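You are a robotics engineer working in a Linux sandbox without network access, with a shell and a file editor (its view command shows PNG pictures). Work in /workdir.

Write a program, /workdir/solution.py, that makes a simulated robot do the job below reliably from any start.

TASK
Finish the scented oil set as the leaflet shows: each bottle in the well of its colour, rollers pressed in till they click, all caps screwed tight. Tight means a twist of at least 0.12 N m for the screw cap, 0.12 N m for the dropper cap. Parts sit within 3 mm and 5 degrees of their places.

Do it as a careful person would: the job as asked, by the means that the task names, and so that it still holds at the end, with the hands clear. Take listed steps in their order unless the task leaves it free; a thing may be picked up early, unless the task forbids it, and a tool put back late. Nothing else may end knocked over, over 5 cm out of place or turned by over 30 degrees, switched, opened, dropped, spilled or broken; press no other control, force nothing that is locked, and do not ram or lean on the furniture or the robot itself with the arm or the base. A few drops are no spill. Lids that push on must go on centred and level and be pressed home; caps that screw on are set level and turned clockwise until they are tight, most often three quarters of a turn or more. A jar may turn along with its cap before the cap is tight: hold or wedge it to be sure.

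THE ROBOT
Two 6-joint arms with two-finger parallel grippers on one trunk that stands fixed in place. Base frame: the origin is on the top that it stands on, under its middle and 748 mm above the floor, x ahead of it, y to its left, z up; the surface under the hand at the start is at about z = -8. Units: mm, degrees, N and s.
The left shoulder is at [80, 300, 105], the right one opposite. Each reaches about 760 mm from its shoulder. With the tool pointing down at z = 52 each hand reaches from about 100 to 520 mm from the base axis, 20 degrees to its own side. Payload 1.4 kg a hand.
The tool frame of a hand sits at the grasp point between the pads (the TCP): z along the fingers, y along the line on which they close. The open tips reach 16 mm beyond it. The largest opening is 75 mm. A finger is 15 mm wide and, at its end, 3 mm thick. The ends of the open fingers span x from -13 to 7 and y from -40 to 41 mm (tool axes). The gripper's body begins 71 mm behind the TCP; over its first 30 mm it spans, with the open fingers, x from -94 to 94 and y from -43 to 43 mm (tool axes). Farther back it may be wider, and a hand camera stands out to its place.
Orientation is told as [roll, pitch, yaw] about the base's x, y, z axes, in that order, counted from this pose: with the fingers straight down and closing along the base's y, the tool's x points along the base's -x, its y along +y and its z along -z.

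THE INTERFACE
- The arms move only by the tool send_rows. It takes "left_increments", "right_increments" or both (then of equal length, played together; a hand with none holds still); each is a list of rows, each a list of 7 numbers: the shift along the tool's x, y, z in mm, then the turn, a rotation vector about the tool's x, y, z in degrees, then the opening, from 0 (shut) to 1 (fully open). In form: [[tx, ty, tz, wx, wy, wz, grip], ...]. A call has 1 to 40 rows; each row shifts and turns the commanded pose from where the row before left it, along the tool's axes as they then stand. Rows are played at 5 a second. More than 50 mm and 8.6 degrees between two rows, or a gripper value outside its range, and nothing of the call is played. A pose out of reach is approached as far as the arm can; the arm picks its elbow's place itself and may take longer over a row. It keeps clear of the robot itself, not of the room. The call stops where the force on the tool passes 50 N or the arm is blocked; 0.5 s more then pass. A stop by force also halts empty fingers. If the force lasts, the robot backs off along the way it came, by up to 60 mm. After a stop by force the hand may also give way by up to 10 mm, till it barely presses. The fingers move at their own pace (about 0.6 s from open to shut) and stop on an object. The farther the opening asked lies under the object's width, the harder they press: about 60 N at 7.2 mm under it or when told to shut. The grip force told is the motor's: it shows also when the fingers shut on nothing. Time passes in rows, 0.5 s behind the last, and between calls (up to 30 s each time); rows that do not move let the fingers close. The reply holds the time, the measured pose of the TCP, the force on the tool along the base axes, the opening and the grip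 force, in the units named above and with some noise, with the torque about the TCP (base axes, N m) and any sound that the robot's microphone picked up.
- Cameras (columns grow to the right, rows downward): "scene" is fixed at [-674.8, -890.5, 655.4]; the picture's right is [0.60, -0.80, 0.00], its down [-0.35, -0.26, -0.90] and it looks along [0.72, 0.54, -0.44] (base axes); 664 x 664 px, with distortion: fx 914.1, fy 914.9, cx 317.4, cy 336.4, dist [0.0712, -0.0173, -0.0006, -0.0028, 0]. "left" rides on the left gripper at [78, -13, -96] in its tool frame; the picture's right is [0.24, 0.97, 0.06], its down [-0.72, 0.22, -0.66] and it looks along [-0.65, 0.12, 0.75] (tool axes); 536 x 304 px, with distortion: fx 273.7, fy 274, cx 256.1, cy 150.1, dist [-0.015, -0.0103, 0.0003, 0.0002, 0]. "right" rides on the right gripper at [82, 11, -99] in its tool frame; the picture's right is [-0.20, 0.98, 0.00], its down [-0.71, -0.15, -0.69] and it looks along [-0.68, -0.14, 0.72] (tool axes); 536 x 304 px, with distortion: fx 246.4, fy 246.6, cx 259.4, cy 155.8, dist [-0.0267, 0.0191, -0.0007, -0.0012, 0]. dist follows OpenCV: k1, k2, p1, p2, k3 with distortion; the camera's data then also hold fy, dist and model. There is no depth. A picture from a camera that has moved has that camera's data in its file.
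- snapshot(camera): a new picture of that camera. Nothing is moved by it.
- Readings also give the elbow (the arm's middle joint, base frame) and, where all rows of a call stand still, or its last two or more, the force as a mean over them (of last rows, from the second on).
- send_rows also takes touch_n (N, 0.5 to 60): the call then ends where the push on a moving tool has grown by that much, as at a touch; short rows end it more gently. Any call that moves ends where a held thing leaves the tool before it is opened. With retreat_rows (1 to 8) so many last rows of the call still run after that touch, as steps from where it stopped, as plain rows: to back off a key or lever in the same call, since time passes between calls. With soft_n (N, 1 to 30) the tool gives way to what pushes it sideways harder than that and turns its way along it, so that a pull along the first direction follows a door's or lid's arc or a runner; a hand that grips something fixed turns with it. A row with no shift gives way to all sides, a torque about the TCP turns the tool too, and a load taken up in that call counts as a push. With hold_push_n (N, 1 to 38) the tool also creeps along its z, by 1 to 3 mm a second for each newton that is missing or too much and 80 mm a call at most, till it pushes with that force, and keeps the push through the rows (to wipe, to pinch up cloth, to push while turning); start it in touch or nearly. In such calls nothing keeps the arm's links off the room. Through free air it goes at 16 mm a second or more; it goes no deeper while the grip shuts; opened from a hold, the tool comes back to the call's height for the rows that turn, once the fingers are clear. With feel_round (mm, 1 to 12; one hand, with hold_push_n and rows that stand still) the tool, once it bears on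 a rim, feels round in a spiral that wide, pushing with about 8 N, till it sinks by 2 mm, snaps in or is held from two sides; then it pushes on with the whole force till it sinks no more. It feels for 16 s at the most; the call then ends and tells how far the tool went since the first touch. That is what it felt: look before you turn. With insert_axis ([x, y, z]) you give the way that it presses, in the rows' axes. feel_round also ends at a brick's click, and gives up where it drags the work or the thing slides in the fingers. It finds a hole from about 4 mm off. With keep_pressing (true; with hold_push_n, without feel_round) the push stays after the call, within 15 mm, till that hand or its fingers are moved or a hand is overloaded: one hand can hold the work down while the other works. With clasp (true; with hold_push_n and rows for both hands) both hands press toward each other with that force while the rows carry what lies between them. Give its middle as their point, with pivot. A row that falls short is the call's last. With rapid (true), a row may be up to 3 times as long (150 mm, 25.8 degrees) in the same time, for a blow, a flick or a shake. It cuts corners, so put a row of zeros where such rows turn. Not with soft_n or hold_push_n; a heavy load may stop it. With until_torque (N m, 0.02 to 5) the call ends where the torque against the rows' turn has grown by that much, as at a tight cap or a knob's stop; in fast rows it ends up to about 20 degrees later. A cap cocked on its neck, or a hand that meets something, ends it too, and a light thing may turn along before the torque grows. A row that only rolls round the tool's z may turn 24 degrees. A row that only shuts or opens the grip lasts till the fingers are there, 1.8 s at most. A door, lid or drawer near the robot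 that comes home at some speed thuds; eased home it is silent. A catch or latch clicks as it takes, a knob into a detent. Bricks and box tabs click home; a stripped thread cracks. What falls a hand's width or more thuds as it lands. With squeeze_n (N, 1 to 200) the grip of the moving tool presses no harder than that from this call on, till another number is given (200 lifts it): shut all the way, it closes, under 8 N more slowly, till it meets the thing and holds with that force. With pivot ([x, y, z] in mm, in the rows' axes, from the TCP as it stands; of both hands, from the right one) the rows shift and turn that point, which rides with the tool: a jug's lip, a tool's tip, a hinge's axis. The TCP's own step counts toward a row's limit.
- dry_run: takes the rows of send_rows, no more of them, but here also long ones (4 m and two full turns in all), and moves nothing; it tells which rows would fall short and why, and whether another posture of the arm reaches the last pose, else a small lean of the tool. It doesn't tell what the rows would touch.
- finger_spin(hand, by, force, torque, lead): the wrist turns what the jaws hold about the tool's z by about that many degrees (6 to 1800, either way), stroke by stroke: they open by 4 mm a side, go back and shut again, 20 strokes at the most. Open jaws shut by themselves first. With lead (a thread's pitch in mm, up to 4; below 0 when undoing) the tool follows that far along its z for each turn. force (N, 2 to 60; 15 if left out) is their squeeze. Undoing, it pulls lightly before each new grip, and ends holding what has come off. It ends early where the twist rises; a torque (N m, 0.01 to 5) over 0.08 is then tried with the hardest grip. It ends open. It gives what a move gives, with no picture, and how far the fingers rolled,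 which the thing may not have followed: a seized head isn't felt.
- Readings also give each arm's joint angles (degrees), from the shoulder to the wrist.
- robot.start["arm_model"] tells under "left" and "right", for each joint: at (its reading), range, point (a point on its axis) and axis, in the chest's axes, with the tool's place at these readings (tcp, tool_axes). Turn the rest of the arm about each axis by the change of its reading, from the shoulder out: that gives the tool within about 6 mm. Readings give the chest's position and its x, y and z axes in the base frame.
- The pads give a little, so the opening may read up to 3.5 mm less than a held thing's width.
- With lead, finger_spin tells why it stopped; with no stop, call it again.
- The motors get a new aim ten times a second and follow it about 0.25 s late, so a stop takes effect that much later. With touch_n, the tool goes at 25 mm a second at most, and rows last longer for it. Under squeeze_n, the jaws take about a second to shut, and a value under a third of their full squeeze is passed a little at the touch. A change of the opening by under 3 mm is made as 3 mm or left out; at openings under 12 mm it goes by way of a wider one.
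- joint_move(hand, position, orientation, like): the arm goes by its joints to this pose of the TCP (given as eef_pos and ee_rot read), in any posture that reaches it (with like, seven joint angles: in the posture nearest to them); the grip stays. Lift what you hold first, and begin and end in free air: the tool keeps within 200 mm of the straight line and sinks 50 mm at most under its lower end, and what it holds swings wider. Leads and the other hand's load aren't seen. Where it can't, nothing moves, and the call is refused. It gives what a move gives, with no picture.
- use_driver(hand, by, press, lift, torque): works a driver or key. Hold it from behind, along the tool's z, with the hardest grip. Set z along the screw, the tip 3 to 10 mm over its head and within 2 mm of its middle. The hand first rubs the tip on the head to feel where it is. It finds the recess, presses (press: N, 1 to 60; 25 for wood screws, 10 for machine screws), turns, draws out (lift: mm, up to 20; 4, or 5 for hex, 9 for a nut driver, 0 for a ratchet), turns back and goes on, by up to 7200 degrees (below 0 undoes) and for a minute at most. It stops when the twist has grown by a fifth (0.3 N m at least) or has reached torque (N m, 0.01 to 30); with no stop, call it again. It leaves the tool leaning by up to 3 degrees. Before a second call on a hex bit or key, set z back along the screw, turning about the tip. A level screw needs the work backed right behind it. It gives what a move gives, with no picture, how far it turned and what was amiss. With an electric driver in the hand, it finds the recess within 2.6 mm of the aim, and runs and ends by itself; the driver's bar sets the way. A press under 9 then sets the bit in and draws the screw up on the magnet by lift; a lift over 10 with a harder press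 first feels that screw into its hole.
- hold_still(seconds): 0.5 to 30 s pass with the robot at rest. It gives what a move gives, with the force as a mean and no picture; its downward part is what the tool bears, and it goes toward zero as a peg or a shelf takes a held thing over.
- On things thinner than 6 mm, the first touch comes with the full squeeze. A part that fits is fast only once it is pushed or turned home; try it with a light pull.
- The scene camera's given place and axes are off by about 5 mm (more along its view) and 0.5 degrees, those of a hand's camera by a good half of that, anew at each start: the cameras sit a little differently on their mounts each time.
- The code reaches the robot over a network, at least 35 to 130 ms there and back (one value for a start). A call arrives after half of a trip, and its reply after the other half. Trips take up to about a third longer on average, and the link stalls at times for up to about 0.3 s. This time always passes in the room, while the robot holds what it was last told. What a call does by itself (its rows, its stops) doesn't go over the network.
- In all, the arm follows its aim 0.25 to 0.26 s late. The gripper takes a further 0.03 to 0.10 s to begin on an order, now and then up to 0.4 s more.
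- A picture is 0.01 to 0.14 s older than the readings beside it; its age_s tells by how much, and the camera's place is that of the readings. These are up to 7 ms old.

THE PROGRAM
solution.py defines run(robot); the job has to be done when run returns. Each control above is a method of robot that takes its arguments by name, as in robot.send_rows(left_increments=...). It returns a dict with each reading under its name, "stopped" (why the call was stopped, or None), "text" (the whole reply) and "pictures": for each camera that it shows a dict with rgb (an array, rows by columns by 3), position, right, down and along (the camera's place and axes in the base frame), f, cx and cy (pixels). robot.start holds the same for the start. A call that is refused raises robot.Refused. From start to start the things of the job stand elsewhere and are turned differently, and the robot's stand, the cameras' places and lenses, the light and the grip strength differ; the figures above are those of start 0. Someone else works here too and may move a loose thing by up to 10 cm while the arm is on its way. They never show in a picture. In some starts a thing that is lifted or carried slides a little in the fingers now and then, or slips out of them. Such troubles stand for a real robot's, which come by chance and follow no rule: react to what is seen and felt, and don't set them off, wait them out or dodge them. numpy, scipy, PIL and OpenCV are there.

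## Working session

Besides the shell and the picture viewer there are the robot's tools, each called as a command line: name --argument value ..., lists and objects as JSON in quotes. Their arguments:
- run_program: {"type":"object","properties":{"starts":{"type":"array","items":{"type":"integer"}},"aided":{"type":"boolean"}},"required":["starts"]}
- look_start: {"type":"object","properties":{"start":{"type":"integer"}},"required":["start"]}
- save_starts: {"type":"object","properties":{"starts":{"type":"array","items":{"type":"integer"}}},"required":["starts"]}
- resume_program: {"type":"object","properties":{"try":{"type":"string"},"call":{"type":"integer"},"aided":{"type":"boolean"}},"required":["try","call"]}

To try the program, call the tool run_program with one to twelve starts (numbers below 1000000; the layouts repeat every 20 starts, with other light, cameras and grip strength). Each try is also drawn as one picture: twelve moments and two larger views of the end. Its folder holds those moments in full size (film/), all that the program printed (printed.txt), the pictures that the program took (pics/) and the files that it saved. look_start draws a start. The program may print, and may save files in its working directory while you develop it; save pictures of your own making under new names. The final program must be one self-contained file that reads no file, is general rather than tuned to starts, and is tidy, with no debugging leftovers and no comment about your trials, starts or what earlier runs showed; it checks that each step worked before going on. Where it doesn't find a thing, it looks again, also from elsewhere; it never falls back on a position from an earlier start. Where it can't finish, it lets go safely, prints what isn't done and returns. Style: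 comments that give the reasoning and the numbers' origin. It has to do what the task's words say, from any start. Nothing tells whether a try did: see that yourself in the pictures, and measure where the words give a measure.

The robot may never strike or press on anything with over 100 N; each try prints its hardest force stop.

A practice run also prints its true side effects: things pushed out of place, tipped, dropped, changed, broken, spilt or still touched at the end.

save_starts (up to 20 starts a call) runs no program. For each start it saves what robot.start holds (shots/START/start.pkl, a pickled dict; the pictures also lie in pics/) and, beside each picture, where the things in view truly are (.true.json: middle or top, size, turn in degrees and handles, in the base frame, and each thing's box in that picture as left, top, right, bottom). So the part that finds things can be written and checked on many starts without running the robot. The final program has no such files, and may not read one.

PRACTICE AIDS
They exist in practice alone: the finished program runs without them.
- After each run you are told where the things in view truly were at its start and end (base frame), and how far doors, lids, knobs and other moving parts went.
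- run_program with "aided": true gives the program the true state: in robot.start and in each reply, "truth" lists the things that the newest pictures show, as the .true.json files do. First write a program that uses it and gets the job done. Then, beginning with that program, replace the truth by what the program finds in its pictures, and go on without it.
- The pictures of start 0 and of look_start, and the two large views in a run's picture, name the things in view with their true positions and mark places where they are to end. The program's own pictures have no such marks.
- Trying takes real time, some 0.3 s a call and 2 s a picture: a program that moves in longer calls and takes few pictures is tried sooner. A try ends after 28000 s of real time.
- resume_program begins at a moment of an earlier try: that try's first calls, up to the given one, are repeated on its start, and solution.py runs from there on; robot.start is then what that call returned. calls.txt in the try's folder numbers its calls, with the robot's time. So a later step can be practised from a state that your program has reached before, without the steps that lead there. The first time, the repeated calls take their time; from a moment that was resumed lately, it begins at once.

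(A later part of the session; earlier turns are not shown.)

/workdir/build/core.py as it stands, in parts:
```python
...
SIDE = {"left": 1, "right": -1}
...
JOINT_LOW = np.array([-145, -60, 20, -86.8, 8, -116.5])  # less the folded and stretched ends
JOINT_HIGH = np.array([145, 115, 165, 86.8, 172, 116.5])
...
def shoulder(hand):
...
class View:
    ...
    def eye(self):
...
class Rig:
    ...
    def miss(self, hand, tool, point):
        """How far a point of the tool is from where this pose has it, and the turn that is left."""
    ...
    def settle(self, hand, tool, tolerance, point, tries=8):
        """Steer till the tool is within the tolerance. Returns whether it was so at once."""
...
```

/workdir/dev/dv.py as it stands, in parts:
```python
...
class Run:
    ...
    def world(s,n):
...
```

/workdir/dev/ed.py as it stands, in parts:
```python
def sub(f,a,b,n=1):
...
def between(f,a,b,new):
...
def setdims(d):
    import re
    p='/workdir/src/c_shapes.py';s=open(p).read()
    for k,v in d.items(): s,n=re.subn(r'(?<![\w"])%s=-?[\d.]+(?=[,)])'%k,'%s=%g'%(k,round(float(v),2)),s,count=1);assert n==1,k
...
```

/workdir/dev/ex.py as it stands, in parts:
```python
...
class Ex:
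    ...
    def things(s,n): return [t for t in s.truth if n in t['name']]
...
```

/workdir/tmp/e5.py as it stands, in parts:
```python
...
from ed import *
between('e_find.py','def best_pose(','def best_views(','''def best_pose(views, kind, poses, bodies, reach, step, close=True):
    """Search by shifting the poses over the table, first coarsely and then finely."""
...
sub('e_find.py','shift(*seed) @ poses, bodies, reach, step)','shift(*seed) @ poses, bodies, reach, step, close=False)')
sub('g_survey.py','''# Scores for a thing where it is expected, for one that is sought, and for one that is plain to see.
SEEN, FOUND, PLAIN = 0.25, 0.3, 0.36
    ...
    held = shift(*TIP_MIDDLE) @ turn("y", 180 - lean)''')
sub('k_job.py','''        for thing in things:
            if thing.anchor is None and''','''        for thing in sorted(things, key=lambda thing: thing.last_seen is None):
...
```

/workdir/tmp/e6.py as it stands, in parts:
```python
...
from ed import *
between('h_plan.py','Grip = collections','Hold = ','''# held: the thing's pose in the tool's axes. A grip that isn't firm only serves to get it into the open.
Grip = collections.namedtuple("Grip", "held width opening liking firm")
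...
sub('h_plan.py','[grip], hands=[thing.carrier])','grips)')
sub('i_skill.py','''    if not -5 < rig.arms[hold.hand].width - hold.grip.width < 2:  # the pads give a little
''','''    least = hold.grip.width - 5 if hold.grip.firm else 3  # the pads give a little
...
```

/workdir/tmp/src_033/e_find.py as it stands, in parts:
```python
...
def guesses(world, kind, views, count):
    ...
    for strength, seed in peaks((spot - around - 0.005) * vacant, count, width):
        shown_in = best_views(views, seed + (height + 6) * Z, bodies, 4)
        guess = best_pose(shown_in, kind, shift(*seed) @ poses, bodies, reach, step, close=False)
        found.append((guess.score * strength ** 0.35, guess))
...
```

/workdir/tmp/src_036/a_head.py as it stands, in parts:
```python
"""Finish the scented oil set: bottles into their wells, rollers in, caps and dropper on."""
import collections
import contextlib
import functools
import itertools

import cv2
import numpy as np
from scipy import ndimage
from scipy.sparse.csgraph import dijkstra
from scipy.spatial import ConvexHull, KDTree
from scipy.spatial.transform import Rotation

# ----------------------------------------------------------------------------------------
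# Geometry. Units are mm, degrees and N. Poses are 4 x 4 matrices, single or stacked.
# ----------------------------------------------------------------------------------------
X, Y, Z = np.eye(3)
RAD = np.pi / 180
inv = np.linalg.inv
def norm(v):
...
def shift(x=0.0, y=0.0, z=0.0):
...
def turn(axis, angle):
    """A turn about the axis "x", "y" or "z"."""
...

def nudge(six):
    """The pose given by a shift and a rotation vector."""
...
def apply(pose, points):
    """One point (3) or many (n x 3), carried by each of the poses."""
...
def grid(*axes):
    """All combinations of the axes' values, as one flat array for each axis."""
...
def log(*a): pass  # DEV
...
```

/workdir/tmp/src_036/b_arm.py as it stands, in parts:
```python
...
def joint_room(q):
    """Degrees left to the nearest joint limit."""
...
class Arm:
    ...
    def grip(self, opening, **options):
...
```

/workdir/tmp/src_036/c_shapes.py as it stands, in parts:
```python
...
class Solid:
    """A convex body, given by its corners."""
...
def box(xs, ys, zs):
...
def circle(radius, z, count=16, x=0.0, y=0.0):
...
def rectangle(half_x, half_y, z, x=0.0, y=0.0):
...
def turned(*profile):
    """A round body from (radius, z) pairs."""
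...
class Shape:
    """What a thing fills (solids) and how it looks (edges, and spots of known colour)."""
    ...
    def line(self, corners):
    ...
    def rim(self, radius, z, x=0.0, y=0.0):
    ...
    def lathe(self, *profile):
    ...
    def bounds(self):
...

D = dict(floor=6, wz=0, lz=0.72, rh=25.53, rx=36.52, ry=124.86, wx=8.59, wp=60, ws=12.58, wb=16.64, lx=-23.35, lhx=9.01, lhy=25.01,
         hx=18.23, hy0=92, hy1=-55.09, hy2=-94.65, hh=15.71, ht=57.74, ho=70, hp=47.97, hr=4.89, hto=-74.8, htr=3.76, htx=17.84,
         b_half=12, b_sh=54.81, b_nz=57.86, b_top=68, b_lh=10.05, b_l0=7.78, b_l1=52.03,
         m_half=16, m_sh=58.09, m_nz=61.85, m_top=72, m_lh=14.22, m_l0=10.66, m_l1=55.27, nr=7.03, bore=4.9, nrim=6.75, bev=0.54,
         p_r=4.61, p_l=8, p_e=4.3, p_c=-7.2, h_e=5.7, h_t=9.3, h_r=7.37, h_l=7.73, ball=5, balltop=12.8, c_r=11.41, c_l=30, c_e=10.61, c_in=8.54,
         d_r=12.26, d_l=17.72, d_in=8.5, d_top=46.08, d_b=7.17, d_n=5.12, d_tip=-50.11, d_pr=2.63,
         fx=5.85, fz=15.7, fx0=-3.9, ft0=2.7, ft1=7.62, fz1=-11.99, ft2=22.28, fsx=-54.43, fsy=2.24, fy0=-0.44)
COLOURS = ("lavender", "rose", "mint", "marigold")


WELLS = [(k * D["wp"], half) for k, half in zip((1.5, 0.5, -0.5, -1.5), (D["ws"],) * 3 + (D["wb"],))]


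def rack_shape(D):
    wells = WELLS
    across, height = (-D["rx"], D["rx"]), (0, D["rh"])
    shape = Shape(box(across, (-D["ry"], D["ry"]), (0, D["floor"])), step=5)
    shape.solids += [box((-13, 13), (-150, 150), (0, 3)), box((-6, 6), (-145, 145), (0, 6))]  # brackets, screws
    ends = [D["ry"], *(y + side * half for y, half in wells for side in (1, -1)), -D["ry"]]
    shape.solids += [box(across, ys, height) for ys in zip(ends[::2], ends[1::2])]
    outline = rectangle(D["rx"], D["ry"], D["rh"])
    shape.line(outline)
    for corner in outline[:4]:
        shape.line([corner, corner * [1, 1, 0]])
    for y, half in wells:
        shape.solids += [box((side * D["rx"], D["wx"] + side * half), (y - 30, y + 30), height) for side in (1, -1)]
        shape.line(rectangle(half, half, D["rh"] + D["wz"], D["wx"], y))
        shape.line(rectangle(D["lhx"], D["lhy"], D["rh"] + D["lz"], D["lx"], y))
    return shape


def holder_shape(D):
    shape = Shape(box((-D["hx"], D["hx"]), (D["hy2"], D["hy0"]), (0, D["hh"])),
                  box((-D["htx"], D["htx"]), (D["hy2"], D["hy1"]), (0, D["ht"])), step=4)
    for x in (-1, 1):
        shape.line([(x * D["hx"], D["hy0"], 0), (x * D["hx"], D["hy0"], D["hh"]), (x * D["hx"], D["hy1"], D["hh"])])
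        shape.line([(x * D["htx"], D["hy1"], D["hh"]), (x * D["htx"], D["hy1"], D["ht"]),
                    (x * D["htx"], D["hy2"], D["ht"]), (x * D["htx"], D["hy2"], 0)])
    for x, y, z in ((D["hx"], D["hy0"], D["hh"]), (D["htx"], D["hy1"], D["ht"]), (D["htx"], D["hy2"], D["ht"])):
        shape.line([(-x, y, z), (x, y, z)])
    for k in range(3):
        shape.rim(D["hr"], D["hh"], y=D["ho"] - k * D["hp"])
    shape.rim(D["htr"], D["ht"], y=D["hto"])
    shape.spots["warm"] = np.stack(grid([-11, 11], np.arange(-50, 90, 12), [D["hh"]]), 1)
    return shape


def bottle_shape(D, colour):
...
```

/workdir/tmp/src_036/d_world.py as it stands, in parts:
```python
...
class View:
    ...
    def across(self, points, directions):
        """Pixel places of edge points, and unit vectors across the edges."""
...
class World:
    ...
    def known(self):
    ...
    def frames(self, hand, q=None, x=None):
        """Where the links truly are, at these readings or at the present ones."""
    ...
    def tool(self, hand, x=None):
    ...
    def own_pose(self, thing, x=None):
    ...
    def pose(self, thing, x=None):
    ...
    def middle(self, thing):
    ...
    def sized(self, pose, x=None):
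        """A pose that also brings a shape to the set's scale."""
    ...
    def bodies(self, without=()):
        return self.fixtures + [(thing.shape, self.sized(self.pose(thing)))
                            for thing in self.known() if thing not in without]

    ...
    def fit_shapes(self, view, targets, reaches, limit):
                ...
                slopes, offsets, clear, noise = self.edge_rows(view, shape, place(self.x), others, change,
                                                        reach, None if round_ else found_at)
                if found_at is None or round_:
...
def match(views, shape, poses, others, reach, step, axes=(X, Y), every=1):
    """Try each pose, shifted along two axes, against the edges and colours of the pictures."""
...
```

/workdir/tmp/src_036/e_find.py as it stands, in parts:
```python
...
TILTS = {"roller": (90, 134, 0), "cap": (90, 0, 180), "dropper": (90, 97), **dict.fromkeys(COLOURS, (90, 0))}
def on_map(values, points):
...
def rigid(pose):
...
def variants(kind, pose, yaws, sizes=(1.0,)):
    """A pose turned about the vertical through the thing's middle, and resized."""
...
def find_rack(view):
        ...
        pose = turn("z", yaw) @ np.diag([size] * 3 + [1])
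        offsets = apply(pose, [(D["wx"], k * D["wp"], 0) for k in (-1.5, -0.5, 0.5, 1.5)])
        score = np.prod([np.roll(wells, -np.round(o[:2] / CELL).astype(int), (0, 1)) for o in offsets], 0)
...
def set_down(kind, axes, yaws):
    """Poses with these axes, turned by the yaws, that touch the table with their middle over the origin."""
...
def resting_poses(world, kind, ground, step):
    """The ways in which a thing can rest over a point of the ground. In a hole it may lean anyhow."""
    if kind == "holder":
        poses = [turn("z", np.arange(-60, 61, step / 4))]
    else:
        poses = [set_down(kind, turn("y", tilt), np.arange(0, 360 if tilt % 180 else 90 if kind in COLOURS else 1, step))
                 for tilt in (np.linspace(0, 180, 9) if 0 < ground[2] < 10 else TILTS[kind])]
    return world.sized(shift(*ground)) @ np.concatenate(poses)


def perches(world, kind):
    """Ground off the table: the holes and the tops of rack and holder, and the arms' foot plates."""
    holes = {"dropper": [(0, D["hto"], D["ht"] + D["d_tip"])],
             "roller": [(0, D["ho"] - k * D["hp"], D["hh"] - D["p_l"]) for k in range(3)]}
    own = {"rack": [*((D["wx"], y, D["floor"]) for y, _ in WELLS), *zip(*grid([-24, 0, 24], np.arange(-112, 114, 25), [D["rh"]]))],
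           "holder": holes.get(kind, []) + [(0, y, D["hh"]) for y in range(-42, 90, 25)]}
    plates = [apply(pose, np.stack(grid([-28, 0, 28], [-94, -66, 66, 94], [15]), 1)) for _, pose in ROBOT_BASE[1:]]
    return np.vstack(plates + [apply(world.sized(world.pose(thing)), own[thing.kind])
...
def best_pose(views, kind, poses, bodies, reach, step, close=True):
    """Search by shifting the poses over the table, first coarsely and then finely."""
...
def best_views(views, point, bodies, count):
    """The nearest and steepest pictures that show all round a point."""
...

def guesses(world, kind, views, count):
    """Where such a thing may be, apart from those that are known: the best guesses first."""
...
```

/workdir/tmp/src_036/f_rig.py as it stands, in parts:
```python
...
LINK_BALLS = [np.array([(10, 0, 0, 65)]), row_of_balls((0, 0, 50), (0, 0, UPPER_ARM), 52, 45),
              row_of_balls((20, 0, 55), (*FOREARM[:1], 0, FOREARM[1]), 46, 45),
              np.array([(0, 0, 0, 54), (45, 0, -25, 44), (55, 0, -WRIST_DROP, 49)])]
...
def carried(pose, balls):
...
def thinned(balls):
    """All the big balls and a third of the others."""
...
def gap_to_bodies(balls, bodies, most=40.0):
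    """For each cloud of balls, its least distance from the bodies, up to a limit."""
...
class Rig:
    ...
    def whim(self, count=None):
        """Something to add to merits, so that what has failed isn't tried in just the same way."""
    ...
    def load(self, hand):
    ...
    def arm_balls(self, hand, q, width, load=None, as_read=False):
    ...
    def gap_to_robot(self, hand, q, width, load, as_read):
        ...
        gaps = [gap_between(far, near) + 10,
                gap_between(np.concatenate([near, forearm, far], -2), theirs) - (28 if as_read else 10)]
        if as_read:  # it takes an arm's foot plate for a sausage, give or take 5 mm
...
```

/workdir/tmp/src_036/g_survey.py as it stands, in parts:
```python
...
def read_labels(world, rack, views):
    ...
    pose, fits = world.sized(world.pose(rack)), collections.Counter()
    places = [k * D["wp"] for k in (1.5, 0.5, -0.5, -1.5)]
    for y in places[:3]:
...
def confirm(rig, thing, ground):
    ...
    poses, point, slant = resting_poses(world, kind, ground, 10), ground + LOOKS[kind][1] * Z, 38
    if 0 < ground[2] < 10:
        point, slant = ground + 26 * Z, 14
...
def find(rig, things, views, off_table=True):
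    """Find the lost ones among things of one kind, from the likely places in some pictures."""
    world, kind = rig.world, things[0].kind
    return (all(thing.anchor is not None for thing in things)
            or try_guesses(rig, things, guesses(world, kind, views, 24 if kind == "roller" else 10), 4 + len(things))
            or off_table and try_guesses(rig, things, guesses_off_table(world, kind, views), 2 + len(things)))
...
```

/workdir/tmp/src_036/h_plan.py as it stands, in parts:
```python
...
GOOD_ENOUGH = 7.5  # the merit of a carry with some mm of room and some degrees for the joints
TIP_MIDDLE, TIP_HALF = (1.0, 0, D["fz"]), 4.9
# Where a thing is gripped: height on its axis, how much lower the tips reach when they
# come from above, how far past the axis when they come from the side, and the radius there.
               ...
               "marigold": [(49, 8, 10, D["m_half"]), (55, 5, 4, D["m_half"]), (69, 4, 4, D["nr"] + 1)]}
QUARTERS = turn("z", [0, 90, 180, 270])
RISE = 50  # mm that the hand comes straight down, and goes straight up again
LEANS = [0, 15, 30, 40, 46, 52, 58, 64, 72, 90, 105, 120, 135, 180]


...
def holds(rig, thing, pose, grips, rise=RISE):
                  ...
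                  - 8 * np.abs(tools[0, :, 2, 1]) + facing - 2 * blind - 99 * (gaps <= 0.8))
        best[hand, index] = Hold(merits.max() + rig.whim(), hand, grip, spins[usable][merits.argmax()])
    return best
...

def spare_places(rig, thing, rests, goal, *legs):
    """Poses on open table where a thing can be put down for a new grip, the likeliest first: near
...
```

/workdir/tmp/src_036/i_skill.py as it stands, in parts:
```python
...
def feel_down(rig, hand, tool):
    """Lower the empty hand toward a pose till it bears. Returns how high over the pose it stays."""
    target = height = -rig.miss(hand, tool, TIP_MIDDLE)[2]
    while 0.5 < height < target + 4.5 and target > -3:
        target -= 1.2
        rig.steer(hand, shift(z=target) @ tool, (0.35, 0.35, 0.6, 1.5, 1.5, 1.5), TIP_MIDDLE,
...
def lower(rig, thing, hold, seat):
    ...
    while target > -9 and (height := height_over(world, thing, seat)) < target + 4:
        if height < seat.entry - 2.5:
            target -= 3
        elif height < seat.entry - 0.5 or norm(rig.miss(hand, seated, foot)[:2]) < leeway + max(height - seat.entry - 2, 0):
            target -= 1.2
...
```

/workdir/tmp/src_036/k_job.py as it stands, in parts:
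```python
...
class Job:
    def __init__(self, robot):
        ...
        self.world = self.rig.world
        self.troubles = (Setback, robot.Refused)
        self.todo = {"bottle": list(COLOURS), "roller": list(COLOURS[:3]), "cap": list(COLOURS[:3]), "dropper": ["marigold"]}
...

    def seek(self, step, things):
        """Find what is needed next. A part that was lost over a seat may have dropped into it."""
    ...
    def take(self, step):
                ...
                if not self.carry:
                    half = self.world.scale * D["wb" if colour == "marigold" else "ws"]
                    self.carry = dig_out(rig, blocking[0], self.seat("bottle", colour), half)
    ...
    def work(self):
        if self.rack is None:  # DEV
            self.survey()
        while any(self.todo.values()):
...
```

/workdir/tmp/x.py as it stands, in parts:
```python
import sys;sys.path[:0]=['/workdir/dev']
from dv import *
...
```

```bash
cd /workdir && cat > tmp/e.py <<'E'
import sys,re,glob;sys.path[:0]=['/workdir/dev']
from ed import *
between('c_shapes.py','D = dict(floor',None,'''COLOURS = ("lavender", "rose", "mint", "marigold")

# The rack, with y along it and x away from the robot. Each well has its y and half its width.
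RACK_HALF, RACK_TOP = (36.52, 124.86), 25.53
WELL_X, WELL_FLOOR = 8.59, 6
WELLS = [(90, 12.58), (30, 12.58), (-30, 12.58), (-90, 16.64)]
LABEL_X, LABEL_HALF, LABEL_TOP = -23.35, (9.01, 25.01), 26.25
# The parts' holder: a bar with holes for the rollers, and a tower with one for the dropper.
BAR_TOP, BAR_HOLES = 15.71, (70, 22.03, -25.94)
TOWER_TOP, TOWER_HOLE = 57.74, -74.8
# A bottle: half its width, the heights of its shoulders, neck and top, and its label's extent.
Bottle = collections.namedtuple("Bottle", "half shoulders neck top label_half label_low label_high")
SMALL_BOTTLE = Bottle(12, 54.81, 57.86, 68, 10.05, 7.78, 52.03)
BIG_BOTTLE = Bottle(16, 58.09, 61.85, 72, 14.22, 10.66, 55.27)
NECK_RADIUS = 7.03
# The round parts have z = 0 where they bear on a bottle, or at their lower rim.
ROLLER_RADIUS, PLUG_RADIUS, PLUG_LENGTH = 7.37, 4.61, 8
CAP_RADIUS, CAP_LENGTH = 11.41, 30
COLLAR_RADIUS, BULB_RADIUS, PIPETTE_LENGTH = 12.26, 7.17, 50.11
# The end of a finger, in the tool's axes.
TIP_Z, TIP_HALF, TIP_THICKNESS = 15.7, 4.9, 2.7
TIP_MIDDLE = (1.0, 0, TIP_Z)


def rack_shape():
    (half_x, half_y), height = RACK_HALF, (0, RACK_TOP)
    shape = Shape(box((-half_x, half_x), (-half_y, half_y), (0, WELL_FLOOR)), step=5)
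    shape.solids += [box((-13, 13), (-150, 150), (0, 3)), box((-6, 6), (-145, 145), (0, 6))]  # brackets, screws
    ends = [half_y, *(y + side * half for y, half in WELLS for side in (1, -1)), -half_y]
    shape.solids += [box((-half_x, half_x), ys, height) for ys in zip(ends[::2], ends[1::2])]
    outline = rectangle(half_x, half_y, RACK_TOP)
    shape.line(outline)
    for corner in outline[:4]:
        shape.line([corner, corner * [1, 1, 0]])
    for y, half in WELLS:
        shape.solids += [box((side * half_x, WELL_X + side * half), (y - 30, y + 30), height) for side in (1, -1)]
        shape.line(rectangle(half, half, RACK_TOP, WELL_X, y))
        shape.line(rectangle(*LABEL_HALF, LABEL_TOP, LABEL_X, y))
    return shape


def holder_shape():
    bar, tower = 18.23, 17.84  # half their widths
    front, joint, back = 92, -55.09, -94.65
    shape = Shape(box((-bar, bar), (back, front), (0, BAR_TOP)),
                  box((-tower, tower), (back, joint), (0, TOWER_TOP)), step=4)
    for side in (-1, 1):
        shape.line([(side * bar, y, z) for y, z in ((front, 0), (front, BAR_TOP), (joint, BAR_TOP))])
        shape.line([(side * tower, y, z)
                    for y, z in ((joint, BAR_TOP), (joint, TOWER_TOP), (back, TOWER_TOP), (back, 0))])
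    for x, y, z in ((bar, front, BAR_TOP), (tower, joint, TOWER_TOP), (tower, back, TOWER_TOP)):
        shape.line([(-x, y, z), (x, y, z)])
    for y in BAR_HOLES:
        shape.rim(4.89, BAR_TOP, y=y)
    shape.rim(3.76, TOWER_TOP, y=TOWER_HOLE)
    shape.spots["warm"] = np.stack(grid([-11, 11], np.arange(-50, 90, 12), [BAR_TOP]), 1)
    return shape


def bottle_shape(colour):
    half, shoulders, neck, top, label, low, high = BIG_BOTTLE if colour == "marigold" else SMALL_BOTTLE
    body = [rectangle(half, half, 0), rectangle(half, half, shoulders), circle(NECK_RADIUS, neck)]
    shape = Shape(Solid(np.vstack(body)), step=2.5)
    shape.lathe((NECK_RADIUS, neck), (NECK_RADIUS, top))
    shape.rim(6.75, top)
    corner = half - 0.54  # the edges are rounded
    for face in QUARTERS:
        shape.line(apply(face, [(corner, corner, 3), (corner, corner, shoulders), (corner, -corner, shoulders)]))
        shape.line(apply(face, [(half, label, low), (half, label, high), (half, -label, high),
                                (half, -label, low), (half, label, low)]))
    margins = np.stack(grid([half], [2.5 - label, label - 2.5], [16, 28, 34, 39]), 1)  # beside the label's print
    shape.spots[colour] = apply(QUARTERS, margins).reshape(-1, 3)
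    shape.spots["dark"] = np.vstack([circle(half - 2.5, neck - 1, 8), circle(NECK_RADIUS, top - 4, 8)])
    return shape


def roller_shape():
    plug = (4.3, -PLUG_LENGTH), (PLUG_RADIUS, -7.2), (PLUG_RADIUS, 0)
    head = (ROLLER_RADIUS, 0), (ROLLER_RADIUS, 7.73), (5.7, 9.3)
    ball = (5, 9.3), (3.1, 11.9), (0.5, 12.8)
    shape = Shape(step=1.2)
    for profile in (plug, head, ball):
        shape.lathe(*profile)
    for radius, z in (plug[0], (PLUG_RADIUS, -0.1), head[0], head[1], ball[0]):
        shape.rim(radius, z)
    shape.spots["pale"] = np.vstack([circle(ROLLER_RADIUS, z, 10) for z in (2, 5.5)] + [circle(PLUG_RADIUS, -5, 10)])
    return shape


def cap_shape():
    shape = Shape()
    shape.lathe((CAP_RADIUS, 0), (CAP_RADIUS, CAP_LENGTH))
    for radius, z in ((CAP_RADIUS, 0), (8.54, 0), (10.61, CAP_LENGTH)):
        shape.rim(radius, z)
    shape.spots["warm"] = np.vstack([circle(CAP_RADIUS, z, 10) for z in (4, 15, 26)] + [circle(5, CAP_LENGTH, 8)])
    shape.spots["dark"] = circle(4, 0, 8)  # its open end
    return shape


def dropper_shape():
    collar, top = 17.72, 46.08
    dome = [(BULB_RADIUS * np.cos(a), top - BULB_RADIUS * (1 - np.sin(a))) for a in (0, 0.5, 1, 1.5)]
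    shape = Shape(step=2)
    shape.lathe((COLLAR_RADIUS, 0), (COLLAR_RADIUS, collar))
    shape.lathe((5.12, collar), *dome)
    shape.lathe((1.5, -PIPETTE_LENGTH), (2.63, 9 - PIPETTE_LENGTH), (2.63, 0))
    for radius, z in ((COLLAR_RADIUS, 0), (COLLAR_RADIUS - 0.3, collar)):
        shape.rim(radius, z)
    shape.spots["black"] = np.vstack([circle(COLLAR_RADIUS, z, 10) for z in (4, 15)]
                                     + [circle(BULB_RADIUS, z, 8) for z in (30, 38)])
    return shape


def finger_shape(side):
    """A finger in the tool's axes, with its pad at y = 0. Its edge toward the camera is straight
    and the other one is slanted."""
    mirror, straight = [1, side, 1], 5.85
    back = np.array([(straight, TIP_THICKNESS, TIP_Z), (straight, 7.62, -11.99), (straight, 22.28, -47)])
    slant = np.array([(-3.9, -0.44, TIP_Z), (-54.43, 2.24, -38)])
    knee = slant[0] + (slant[1] - slant[0]) * (TIP_Z - back[1, 2]) / (TIP_Z - slant[1, 2])
    waist = [back[1], back[1] * [1, 0, 1], knee, knee + [0, 4, 0]]
    tip = [back[0], (straight, *slant[0, 1:]), slant[0], (slant[0, 0], TIP_THICKNESS, TIP_Z)]
    root = [back[2], (straight, 2, -47), (-52, 2, -47), (-52, 21, -47), slant[1]]
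    shape = Shape(Solid(np.array(tip + waist) * mirror), Solid(np.array(waist + root) * mirror),
                  box((-92, straight), (2 * side, 22 * side), (-62, -46)))
    shape.line(back * mirror)
    shape.line(slant * mirror)
    shape.step = 0.7
    shape.line(np.array([tip[0], tip[3], tip[2]]) * mirror)
    return shape


def robot_base():
    """The stand between the arms, whose pole leans backward, and the arms' feet on their plates."""
    pole = Solid(np.vstack([rectangle(24, 22, 90), rectangle(24, 22, 600, x=-220)]))
    stand = Shape(turned((56, 0), (56, 60)), turned((42, 60), (42, 90)), pole)
    foot = Shape(box((-44, 44), (-114, 114), (0, 15)), box((-37, 45), (-42, 42), (20, 110)))
    return [(stand, np.eye(4))] + [(foot, shift(*shoulder(hand)[:2])) for hand in SIDE]


SHAPES = {"rack": rack_shape(), "holder": holder_shape(), "roller": roller_shape(),
          "cap": cap_shape(), "dropper": dropper_shape(),
          "finger+": finger_shape(1), "finger-": finger_shape(-1),
          "palm": Shape(box((-92, 16), (-66, 66), (-84, -58)), box((-76, -12), (-32, 32), (-200, -84))),
          **{colour: bottle_shape(colour) for colour in COLOURS}}
# How high on its axis the bulk of each thing is.
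MIDDLE = {"rack": 0, "holder": 0, "roller": 4.5, "cap": 15, "dropper": 10, **dict.fromkeys(COLOURS, 30)}
ROBOT_BASE = robot_base()


''')
sub('h_plan.py','TIP_MIDDLE, TIP_HALF = (1.0, 0, D["fz"]), 4.9\n','')
sub('h_plan.py','QUARTERS = turn("z", [0, 90, 180, 270])\n','')
sub('a_head.py','''def nudge(six):''','''QUARTERS = turn("z", [0, 90, 180, 270])


def nudge(six):''')
sub('k_job.py','''self.world.scale * D["wb" if colour == "marigold" else "ws"]''','''self.world.scale * dict(WELLS)[self.wells[colour][1]]''')
sub('e_find.py','D["ht"] + D["d_tip"]','TOWER_TOP - PIPETTE_LENGTH')
sub('e_find.py','(0, D["ho"] - k * D["hp"], D["hh"] - D["p_l"]) for k in range(3)','(0, y, BAR_TOP - PLUG_LENGTH) for y in BAR_HOLES')
sub('e_find.py','(D["wx"], k * D["wp"], 0) for k in (-1.5, -0.5, 0.5, 1.5)','(WELL_X, y, 0) for y, _ in WELLS')
sub('g_survey.py','[k * D["wp"] for k in (1.5, 0.5, -0.5, -1.5)]','[y for y, _ in WELLS]')
sub('i_skill.py','''    target = height = -rig.miss(hand, tool, TIP_MIDDLE)[2]
    while 0.5''','''    target = height = -rig.miss(hand, tool, TIP_MIDDLE)[2]
    rig.settle(hand, shift(z=height) @ tool, (1.5, 1.5, 3, 3, 3, 3), TIP_MIDDLE, 3)
    while 0.5''')
N=dict(rh='RACK_TOP',wx='WELL_X',floor='WELL_FLOOR',lx='LABEL_X',hto='TOWER_HOLE',hh='BAR_TOP',fz='TIP_Z',ft0='TIP_THICKNESS',h_r='ROLLER_RADIUS',p_r='PLUG_RADIUS',c_r='CAP_RADIUS',c_l='CAP_LENGTH',d_r='COLLAR_RADIUS',d_b='BULB_RADIUS',b_half='SMALL_BOTTLE.half',m_half='BIG_BOTTLE.half',nr='NECK_RADIUS')
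for f in glob.glob('/workdir/src/*.py'):
    s=open(f).read();open(f,'w').write(re.sub(r'\bD\["(\w+)"\]',lambda m:N[m[1]],s))
E
cp build/core.py tmp/core_old.py; python3 tmp/e.py; ./build.sh; python3 - <<'E'
import sys;sys.path[:0]=['/workdir/build','/workdir/tmp']
import core,core_old,numpy as np
for (k,a),b in zip([*core.SHAPES.items(),*[('base',x[0]) for x in core.ROBOT_BASE]],[*core_old.SHAPES.values(),*[x[0] for x in core_old.ROBOT_BASE]]):
    assert np.allclose(a.creases,b.creases) and np.allclose(a.flanks,b.flanks) and np.allclose(a.bounds.corners,b.bounds.corners) and all(np.allclose(a.spots[n],b.spots[n]) for n in b.spots),k
print('same')
E
grep -n '\bD\b' src/*.py | head; grep -v "# DEV" src/*.py | awk '{s=$0; sub(/^[^:]*:/,"",s); if(length(s)>116) print}'
```

```text
same
src/c_shapes.py:    shape.spots["pale"] = np.vstack([circle(ROLLER_RADIUS, z, 10) for z in (2, 5.5)] + [circle(PLUG_RADIUS, -5, 10)])
src/d_world.py:        target = (thing.shape, lambda x: self.sized(self.pose(thing, x), x), self.bodies([thing]) + view.hands, found_at)
src/e_find.py:    return np.append(apply(pose, MIDDLE[kind] * Z)[:2], apply(pose, SHAPES[kind].bounds.corners)[:, 2].min().round(1))
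src/e_find.py:        poses = [set_down(kind, turn("y", tilt), np.arange(0, 360 if tilt % 180 else 90 if kind in COLOURS else 1, step))
src/e_find.py:    own = {"rack": [*((WELL_X, y, WELL_FLOOR) for y, _ in WELLS), *zip(*grid([-24, 0, 24], np.arange(-112, 114, 25), [RACK_TOP]))],
src/e_find.py:        guess = best_pose(best_views(views, seed + (height + 6) * Z, bodies, 4), kind, poses, bodies, reach, step, close=False)
src/f_rig.py:    return gap_to_bodies(np.insert(points, 3, 0, axis=-1).reshape(-1, 1, 4), bodies, most).reshape(points.shape[:-1])
src/f_rig.py:            ends = apply(self.world.sized(self.world.own_pose(load)), np.outer(np.sort(solid.corners[:, 2])[[0, -1]], Z))
src/f_rig.py:        clouds = [carried(frame, balls) for frame, balls in zip(frames[:4] + frames[5:], LINK_BALLS + [np.vstack(held)])]
src/f_rig.py:        theirs = thinned(np.vstack(self.arm_balls(other.hand, other.q, other.width, self.load(other.hand), as_read)))
src/f_rig.py:            gaps += [0.7 * (norm(from_plate) - 47 - far[..., 3]).min(-1), 0.7 * gap_to_bodies(far, ROBOT_BASE[:1], 60)]
src/f_rig.py:            return np.concatenate([self.clearance(hand, half, width, without, load, table) for half in np.array_split(q, 2)])
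src/f_rig.py:        unexplored = np.max([on_map(self.world.table, outer[..., :3]) + 20, outer[..., 2] - 160, 200 - outer[..., 0]], 0)
src/f_rig.py:        stops = np.clip(np.vstack([raised[np.isfinite(raised).all(1)], high, *self.trails[hand][-8:]]), JOINT_LOW, JOINT_HIGH)
src/g_survey.py:            guess = best_pose(shown_in, "holder", variants("holder", guess.pose, np.arange(-6, 7, 2)), world.bodies(), 70, 2)
src/g_survey.py:    order = max(itertools.permutations(COLOURS[:3]), key=lambda order: sum(fits[pair] for pair in zip(order, places)))
src/g_survey.py:            or try_guesses(rig, things, guesses(world, kind, views, 24 if kind == "roller" else 10), 4 + len(things))
src/g_survey.py:    points = [apply(world.pose(thing), y * Y) for thing in world.known() if thing.kind in ("rack", "holder") for y in (80, -80)]
src/g_survey.py:    return [view for point in points for view in itertools.islice(views_round(rig, point + 62 * Z, [210, 260, 320], 24), 3)]
src/h_plan.py:               **dict.fromkeys(COLOURS, [(46, 8, 8, SMALL_BOTTLE.half), (52, 5, 4, SMALL_BOTTLE.half), (65, 4, 4, NECK_RADIUS + 1)]),
src/h_plan.py:    held = shift(*TIP_MIDDLE) @ turn("y", -lean) @ shift(1, -across.max() + np.ptp(across) / 2, lean / 12 - bite) @ held
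src/h_plan.py:        merits = (2 * np.log(np.clip(gaps, 0.8, 9)) + np.minimum(room[usable], 16) / 8 - np.abs(q[0, :, 4] - 90) / 90
src/h_plan.py:    return [np.array([rigid(world.sized(np.eye(4)) @ rest) for rest in set_down(thing.kind, choice, np.arange(0, 360, 30))])
src/h_plan.py:    merits = room[place] / 30 - norm(places - goal[:3, 3]) / 400 - (places[:, 0] < 170) + rig.random.random(len(poses))
src/h_plan.py:        if aside := plan_aside(rig, [other for other in sorted(distances, key=distances.get) if distances[other] < 110]):
src/i_skill.py:        if joint_room(q[0]) > 2 and joint_room(q[1]) > -6 and rig.clearance(hand, q, grip.opening, [thing]).min() > 4:
src/i_skill.py:            choices.append(Hold(min(joint_room(q[0]), 16) / 8 - abs(x - tips) - abs(y) / 4 + rig.whim(), hand, grip, mouth))
src/i_skill.py:    bodies = world.bodies([thing for thing in world.known() if thing.carrier or norm((world.middle(thing) - point)[:2]) < 12])
src/i_skill.py:    while len(views) < 3 and watch(rig, hand, apply(world.tool(hand), 26 * Z), [10, 25, 40, 55], [view.eye for view in views]):
src/i_skill.py:        elif height < seat.entry - 0.5 or norm(rig.miss(hand, seated, foot)[:2]) < leeway + max(height - seat.entry - 2, 0):
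src/i_skill.py:        way = np.array([here + 2 * Z, there - rub + 2 * Z, there - rub + Z, there - rub, there - Z, there + rub - 2 * Z, there - 4 * Z])
src/i_skill.py:    watched = seat.entry and watch(rig, hand, apply(world.tool(hand), foot_of(world, thing)) - 5 * Z, [40, 52, 64, 74])
src/k_job.py:        self.todo = {"bottle": list(COLOURS), "roller": list(COLOURS[:3]), "cap": list(COLOURS[:3]), "dropper": ["marigold"]}
src/k_job.py:        return [thing for thing in world.known() if thing in self.loose and thing.kind != colour and not thing.carrier
src/k_job.py:        put_down(rig, thing, carry.give, seats[carry.colour] if carry.colour else table_seat(world, self.rack, carry.spare))
```

```bash
cd /workdir && cat > tmp/e.py <<'E'
import sys,re,glob;sys.path[:0]=['/workdir/dev']
from ed import *
def line(f,start,new):
    p='/workdir/src/'+f;L=open(p).read().split('\n');k=[i for i,l in enumerate(L) if l.strip().startswith(start)]
    assert len(k)==1,(start,len(k));ind=re.match(' *',L[k[0]])[0]
    L[k[0]]='\n'.join(ind+x if x else x for x in new.split('\n'));open(p,'w').write('\n'.join(L))
line('c_shapes.py','shape.spots["pale"]','''shape.spots["pale"] = np.vstack([circle(ROLLER_RADIUS, z, 10) for z in (2, 5.5)]
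                                + [circle(PLUG_RADIUS, -5, 10)])''')
line('d_world.py','target = (thing.shape','''others = self.bodies([thing]) + view.hands
target = (thing.shape, lambda x: self.sized(self.pose(thing, x), x), others, found_at)''')
sub('d_world.py','''                            for thing in self.known() if thing not in without]''','''                                for thing in self.known() if thing not in without]''')
sub('d_world.py','''                                                        reach, None if round_''','''                                                               reach, None if round_''')
line('e_find.py','return np.append(apply(pose, MIDDLE','''lowest = apply(pose, SHAPES[kind].bounds.corners)[:, 2].min()
return np.append(apply(pose, MIDDLE[kind] * Z)[:2], lowest.round(1))''')
between('e_find.py','''    if kind == "holder":
        poses = [turn''','def perches','''    if kind == "holder":
        return world.sized(shift(*ground)) @ turn("z", np.arange(-60, 61, step / 4))
    poses = []
    for tilt in np.linspace(0, 180, 9) if is_hole(ground) else TILTS[kind]:
        period = 360 if tilt % 180 else 90 if kind in COLOURS else 1
        poses.append(set_down(kind, turn("y", tilt), np.arange(0, period, step)))
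    return world.sized(shift(*ground)) @ np.concatenate(poses)


def is_hole(ground):
    """The floors of wells and holes are the only ground between the table and 15 mm."""
    return 0 < ground[2] < 10


''')
sub('g_survey.py','if 0 < ground[2] < 10:','if is_hole(ground):')
line('e_find.py','own = {"rack"','''top = zip(*grid([-24, 0, 24], np.arange(-112, 114, 25), [RACK_TOP]))
own = {"rack": [(WELL_X, y, WELL_FLOOR) for y, _ in WELLS] + list(top),''')
line('e_find.py','guess = best_pose(best_views(views, seed','''shown_in = best_views(views, seed + (height + 6) * Z, bodies, 4)
guess = best_pose(shown_in, kind, poses, bodies, reach, step, close=False)''')
line('f_rig.py','return gap_to_bodies(np.insert','''balls = np.insert(points, 3, 0, axis=-1).reshape(-1, 1, 4)
return gap_to_bodies(balls, bodies, most).reshape(points.shape[:-1])''')
line('f_rig.py','ends = apply(self.world.sized','''axis = np.outer(np.sort(solid.corners[:, 2])[[0, -1]], Z)
ends = apply(self.world.sized(self.world.own_pose(load)), axis)''')
line('f_rig.py','clouds = [carried','''clouds = [*map(carried, frames, LINK_BALLS), carried(frames[-1], np.vstack(held))]''')
line('f_rig.py','theirs = thinned','''theirs = np.vstack(self.arm_balls(other.hand, other.q, other.width, self.load(other.hand), as_read))''')
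sub('f_rig.py','-2), theirs) - (28','-2), thinned(theirs)) - (28')
line('f_rig.py','gaps += [0.7','''gaps += [0.7 * (norm(from_plate) - 47 - far[..., 3]).min(-1),
         0.7 * gap_to_bodies(far, ROBOT_BASE[:1], 60)]''')
line('f_rig.py','return np.concatenate([self.clearance','''return np.concatenate([self.clearance(hand, half, width, without, load, table)
                       for half in np.array_split(q, 2)])''')
line('f_rig.py','unexplored = np.max','''unexplored = np.max([on_map(self.world.table, outer[..., :3]) + 20,
                     outer[..., 2] - 160, 200 - outer[..., 0]], 0)''')
line('f_rig.py','stops = np.clip(np.vstack','''stops = np.vstack([raised[np.isfinite(raised).all(1)], high, *self.trails[hand][-8:]])
stops = np.clip(stops, JOINT_LOW, JOINT_HIGH)''')
line('g_survey.py','guess = best_pose(shown_in, "holder"','''poses = variants("holder", guess.pose, np.arange(-6, 7, 2))
guess = best_pose(shown_in, "holder", poses, world.bodies(), 70, 2)''')
line('g_survey.py','order = max(itertools','''order = max(itertools.permutations(COLOURS[:3]), key=lambda order: sum(map(fits.get, zip(order, places))))''')
sub('g_survey.py','sum(map(fits.get, zip(order, places)))','sum(fits[pair] for pair in zip(order, places))')
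line('g_survey.py','order = max(itertools','''order = max(itertools.permutations(COLOURS[:3]),
            key=lambda order: sum(fits[pair] for pair in zip(order, places)))''')
sub('g_survey.py','''    world, kind = rig.world, things[0].kind
    return (all(''','''    world, kind = rig.world, things[0].kind
    count = 24 if kind == "roller" else 10  # many pale spots pass for a roller
    return (all(''')
sub('g_survey.py','views, 24 if kind == "roller" else 10)','views, count)')
line('g_survey.py','points = [apply(world.pose(thing), y * Y)','''points = [apply(world.pose(thing), y * Y)
          for thing in world.known() if thing.kind in ("rack", "holder") for y in (80, -80)]''')
line('g_survey.py','return [view for point in points','''return [view for point in points
        for view in itertools.islice(views_round(rig, point + 62 * Z, [210, 260, 320], 24), 3)]''')
line('h_plan.py','**dict.fromkeys(COLOURS, [(46','''**dict.fromkeys(COLOURS, [(46, 8, 8, SMALL_BOTTLE.half), (52, 5, 4, SMALL_BOTTLE.half),
                          (65, 4, 4, NECK_RADIUS + 1)]),''')
line('h_plan.py','held = shift(*TIP_MIDDLE) @ turn("y", -lean)','''centred = shift(1, np.ptp(across) / 2 - across.max(), lean / 12 - bite)
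held = shift(*TIP_MIDDLE) @ turn("y", -lean) @ centred @ held''')
between('h_plan.py','        merits = (2 * np.log','        best[hand, index]','''        merits = (2 * np.log(np.clip(gaps, 0.8, 9)) - 99 * (gaps <= 0.8)
                  + np.minimum(room[usable], 16) / 8 - np.abs(q[0, :, 4] - 90) / 90
                  - 8 * np.abs(tools[0, :, 2, 1]) + facing - 2 * blind)
''')
between('h_plan.py','    return [np.array([rigid(world.sized','def spare_places','''    rests = np.array([set_down(thing.kind, choice, np.arange(0, 360, 30)) for choice in choices])
    rests[..., :3, 3] *= world.scale
    return list(rests)


''')
line('h_plan.py','merits = room[place] / 30','''merits = room[place] / 30 - norm(places - goal[:3, 3]) / 400 - (places[:, 0] < 170)
merits += rig.random.random(len(poses))''')
line('h_plan.py','if aside := plan_aside(rig, [other','''neighbours = [other for other in sorted(distances, key=distances.get) if distances[other] < 110]
if aside := plan_aside(rig, neighbours):''')
line('i_skill.py','if joint_room(q[0]) > 2','''room = np.min(joint_room(q) + [0, 8])  # higher up, the tool may lean
if room > 2 and rig.clearance(hand, q, grip.opening, [thing]).min() > 4:''')
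line('i_skill.py','choices.append(Hold(min','''choices.append(Hold(min(room, 16) / 8 - abs(x - tips) - abs(y) / 4 + rig.whim(), hand, grip, mouth))''')
line('i_skill.py','bodies = world.bodies([thing for thing in world.known() if thing.carrier or','''bodies = world.bodies([thing for thing in world.known()
                       if thing.carrier or norm((world.middle(thing) - point)[:2]) < 12])''')
line('i_skill.py','while len(views) < 3 and watch','''point = apply(world.tool(hand), (TIP_Z + 10) * Z)
while len(views) < 3 and watch(rig, hand, point, [10, 25, 40, 55], [view.eye for view in views]):''')
sub('i_skill.py','''        if height < seat.entry - 2.5:
            target -= 3
''','''        off_centre = norm(rig.miss(hand, seated, foot)[:2])
        if height < seat.entry - 2.5:
            target -= 3
''')
line('i_skill.py','elif height < seat.entry - 0.5','elif height < seat.entry - 0.5 or off_centre < leeway + max(height - seat.entry - 2, 0):')
line('i_skill.py','way = np.array([here + 2','''way = np.array([here + 2 * Z, there - rub + 2 * Z, there - rub + Z, there - rub,
                there - Z, there + rub - 2 * Z, there - 4 * Z])''')
line('i_skill.py','watched = seat.entry and','''point = apply(world.tool(hand), foot_of(world, thing)) - 5 * Z
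watched = seat.entry and watch(rig, hand, point, [40, 52, 64, 74])''')
line('k_job.py','self.todo = {"bottle"','''self.todo = {"bottle": list(COLOURS), "roller": list(COLOURS[:3]),
             "cap": list(COLOURS[:3]), "dropper": ["marigold"]}''')
between('k_job.py','        return [thing for thing in world.known() if thing in self.loose','    def seek','''        return [thing for thing in world.known() if thing in self.loose and thing.kind != colour
                and gap_to_bodies(shaft[None], [(thing.shape, world.sized(world.pose(thing)))]) < 0]

''')
line('k_job.py','put_down(rig, thing, carry.give','''seat = seats[carry.colour] if carry.colour else table_seat(world, self.rack, carry.spare)
put_down(rig, thing, carry.give, seat)''')
sub('a_head.py','''"""Finish the scented oil set: bottles into their wells, rollers in, caps and dropper on."""''','''"""Finish the scented oil set: bottles into their wells, rollers in, caps and dropper on.

The parts fit with less than a millimetre of play, while the hands are some millimetres and
degrees off their readings. So the hand cameras guide all that is done:

1. Both arms look round and learn their own errors from pictures of the rack.
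2. Each loose part is found by its colour and outline, and confirmed from close by.
3. A grip is chosen that serves both where a part lies and where it goes. If there is none,
   the part is put down on open table and gripped anew.
4. The other hand's camera checks how the part sits in the fingers, and lines it up.
5. Rollers are pressed till they are heard to snap, caps are turned till the torque is twice
   what is asked, and each part's height is measured before the next one is taken.

Whatever fails raises a Setback: the hands draw back, and what has gone astray is sought again.

Choices are ranked by merits. Their weights only say what is worth how much: with "/ 40" on a
distance and "/ 15" on an angle, 40 mm weigh as much as 15 degrees.
"""''')
E
python3 tmp/e.py; cat > dev/final <<'E'
#!/usr/bin/env python3
"""Builds the self-contained solution.py (or the given path)."""
import glob,re,sys
parts=[]
for f in sorted(glob.glob('/workdir/src/*.py')):
    s=open(f).read().replace("        if self.rack is None:  # DEV\n    ","")
    parts.append('\n'.join(l for l in s.split('\n') if not l.endswith('# DEV')).strip('\n'))
s='\n\n\n'.join(parts)+'\n';assert not re.search(r'DEV|(?<![.\w])log\(|checkpoint|\.surprise',s)
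compile(s,'s','exec');open((sys.argv+['/workdir/solution.py'])[1],'w').write(s);print(len(s.split('\n')),'lines, longest',max(map(len,s.split('\n'))))
E
chmod +x dev/final; dev/final tmp/final.py; ./build.sh; cat > tmp/lint.py <<'E'
import ast,sys,builtins,symtable,re
s=open('/workdir/tmp/final.py').read();t=symtable.symtable(s,'f','exec');G={x.get_name() for x in t.get_symbols() if x.is_assigned() or x.is_imported() or x.is_namespace()}
def walk(t):
    for x in t.get_symbols():
        if x.is_global() and x.is_referenced() and x.get_name() not in G and not hasattr(builtins,x.get_name()): print('undefined',t.get_name(),x.get_name())
    for c in t.get_children(): walk(c)
walk(t)
for n in ast.walk(ast.parse(s)):
    if isinstance(n,ast.FunctionDef):
        if len(re.findall(r'\b'+n.name+r'\b',s))<2 and n.name!='run': print('unused def',n.name)
        st={x.id for x in ast.walk(n) if isinstance(x,ast.Name) and isinstance(x.ctx,ast.Store)}|{a.arg for a in n.args.args};ld={x.id for x in ast.walk(n) if isinstance(x,ast.Name) and isinstance(x.ctx,ast.Load)}
        if u:=st-ld-{'_','self'}: print('unused in',n.name,u)
print([g for g in G if len(re.findall(r'\b'+g+r'\b',s))<2])
E
python3 tmp/lint.py; python3 dev/plansim.py sim "[1,18]" | cut -c1-400
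```

```text
2811 lines, longest 116
unused in table_maps {'total'}
unused in match_shading {'score'}
[]
1 rol[149.  34.]>spa m9(6,6) rol[ 386. -259.]>spa m6(5,6) cap[  22. -172.]>spa m2(3,6) 42s
18 rol[436. 181.]>spa m8(5,6) cap[ 195. -264.]>spa m8(6,6) dro[391.  15.]>spa m8(4,6) 35s
```

```bash
cd /workdir && python3 - <<'E'
import sys;sys.path[:0]=['/workdir/dev']
from ed import *
sub('k_job.py','self.troubles = (Setback, robot.Refused)','self.troubles = (Setback, robot.Refused, ValueError)  # the last: from NaN joints, out of reach')
E
dev/use; rm -rf tmp/src_037; cp -r src tmp/src_037; free -m | head -2
```

```text
               total        used        free      shared  buff/cache   available
Mem:            3983         363        3418          13         457        3620
```

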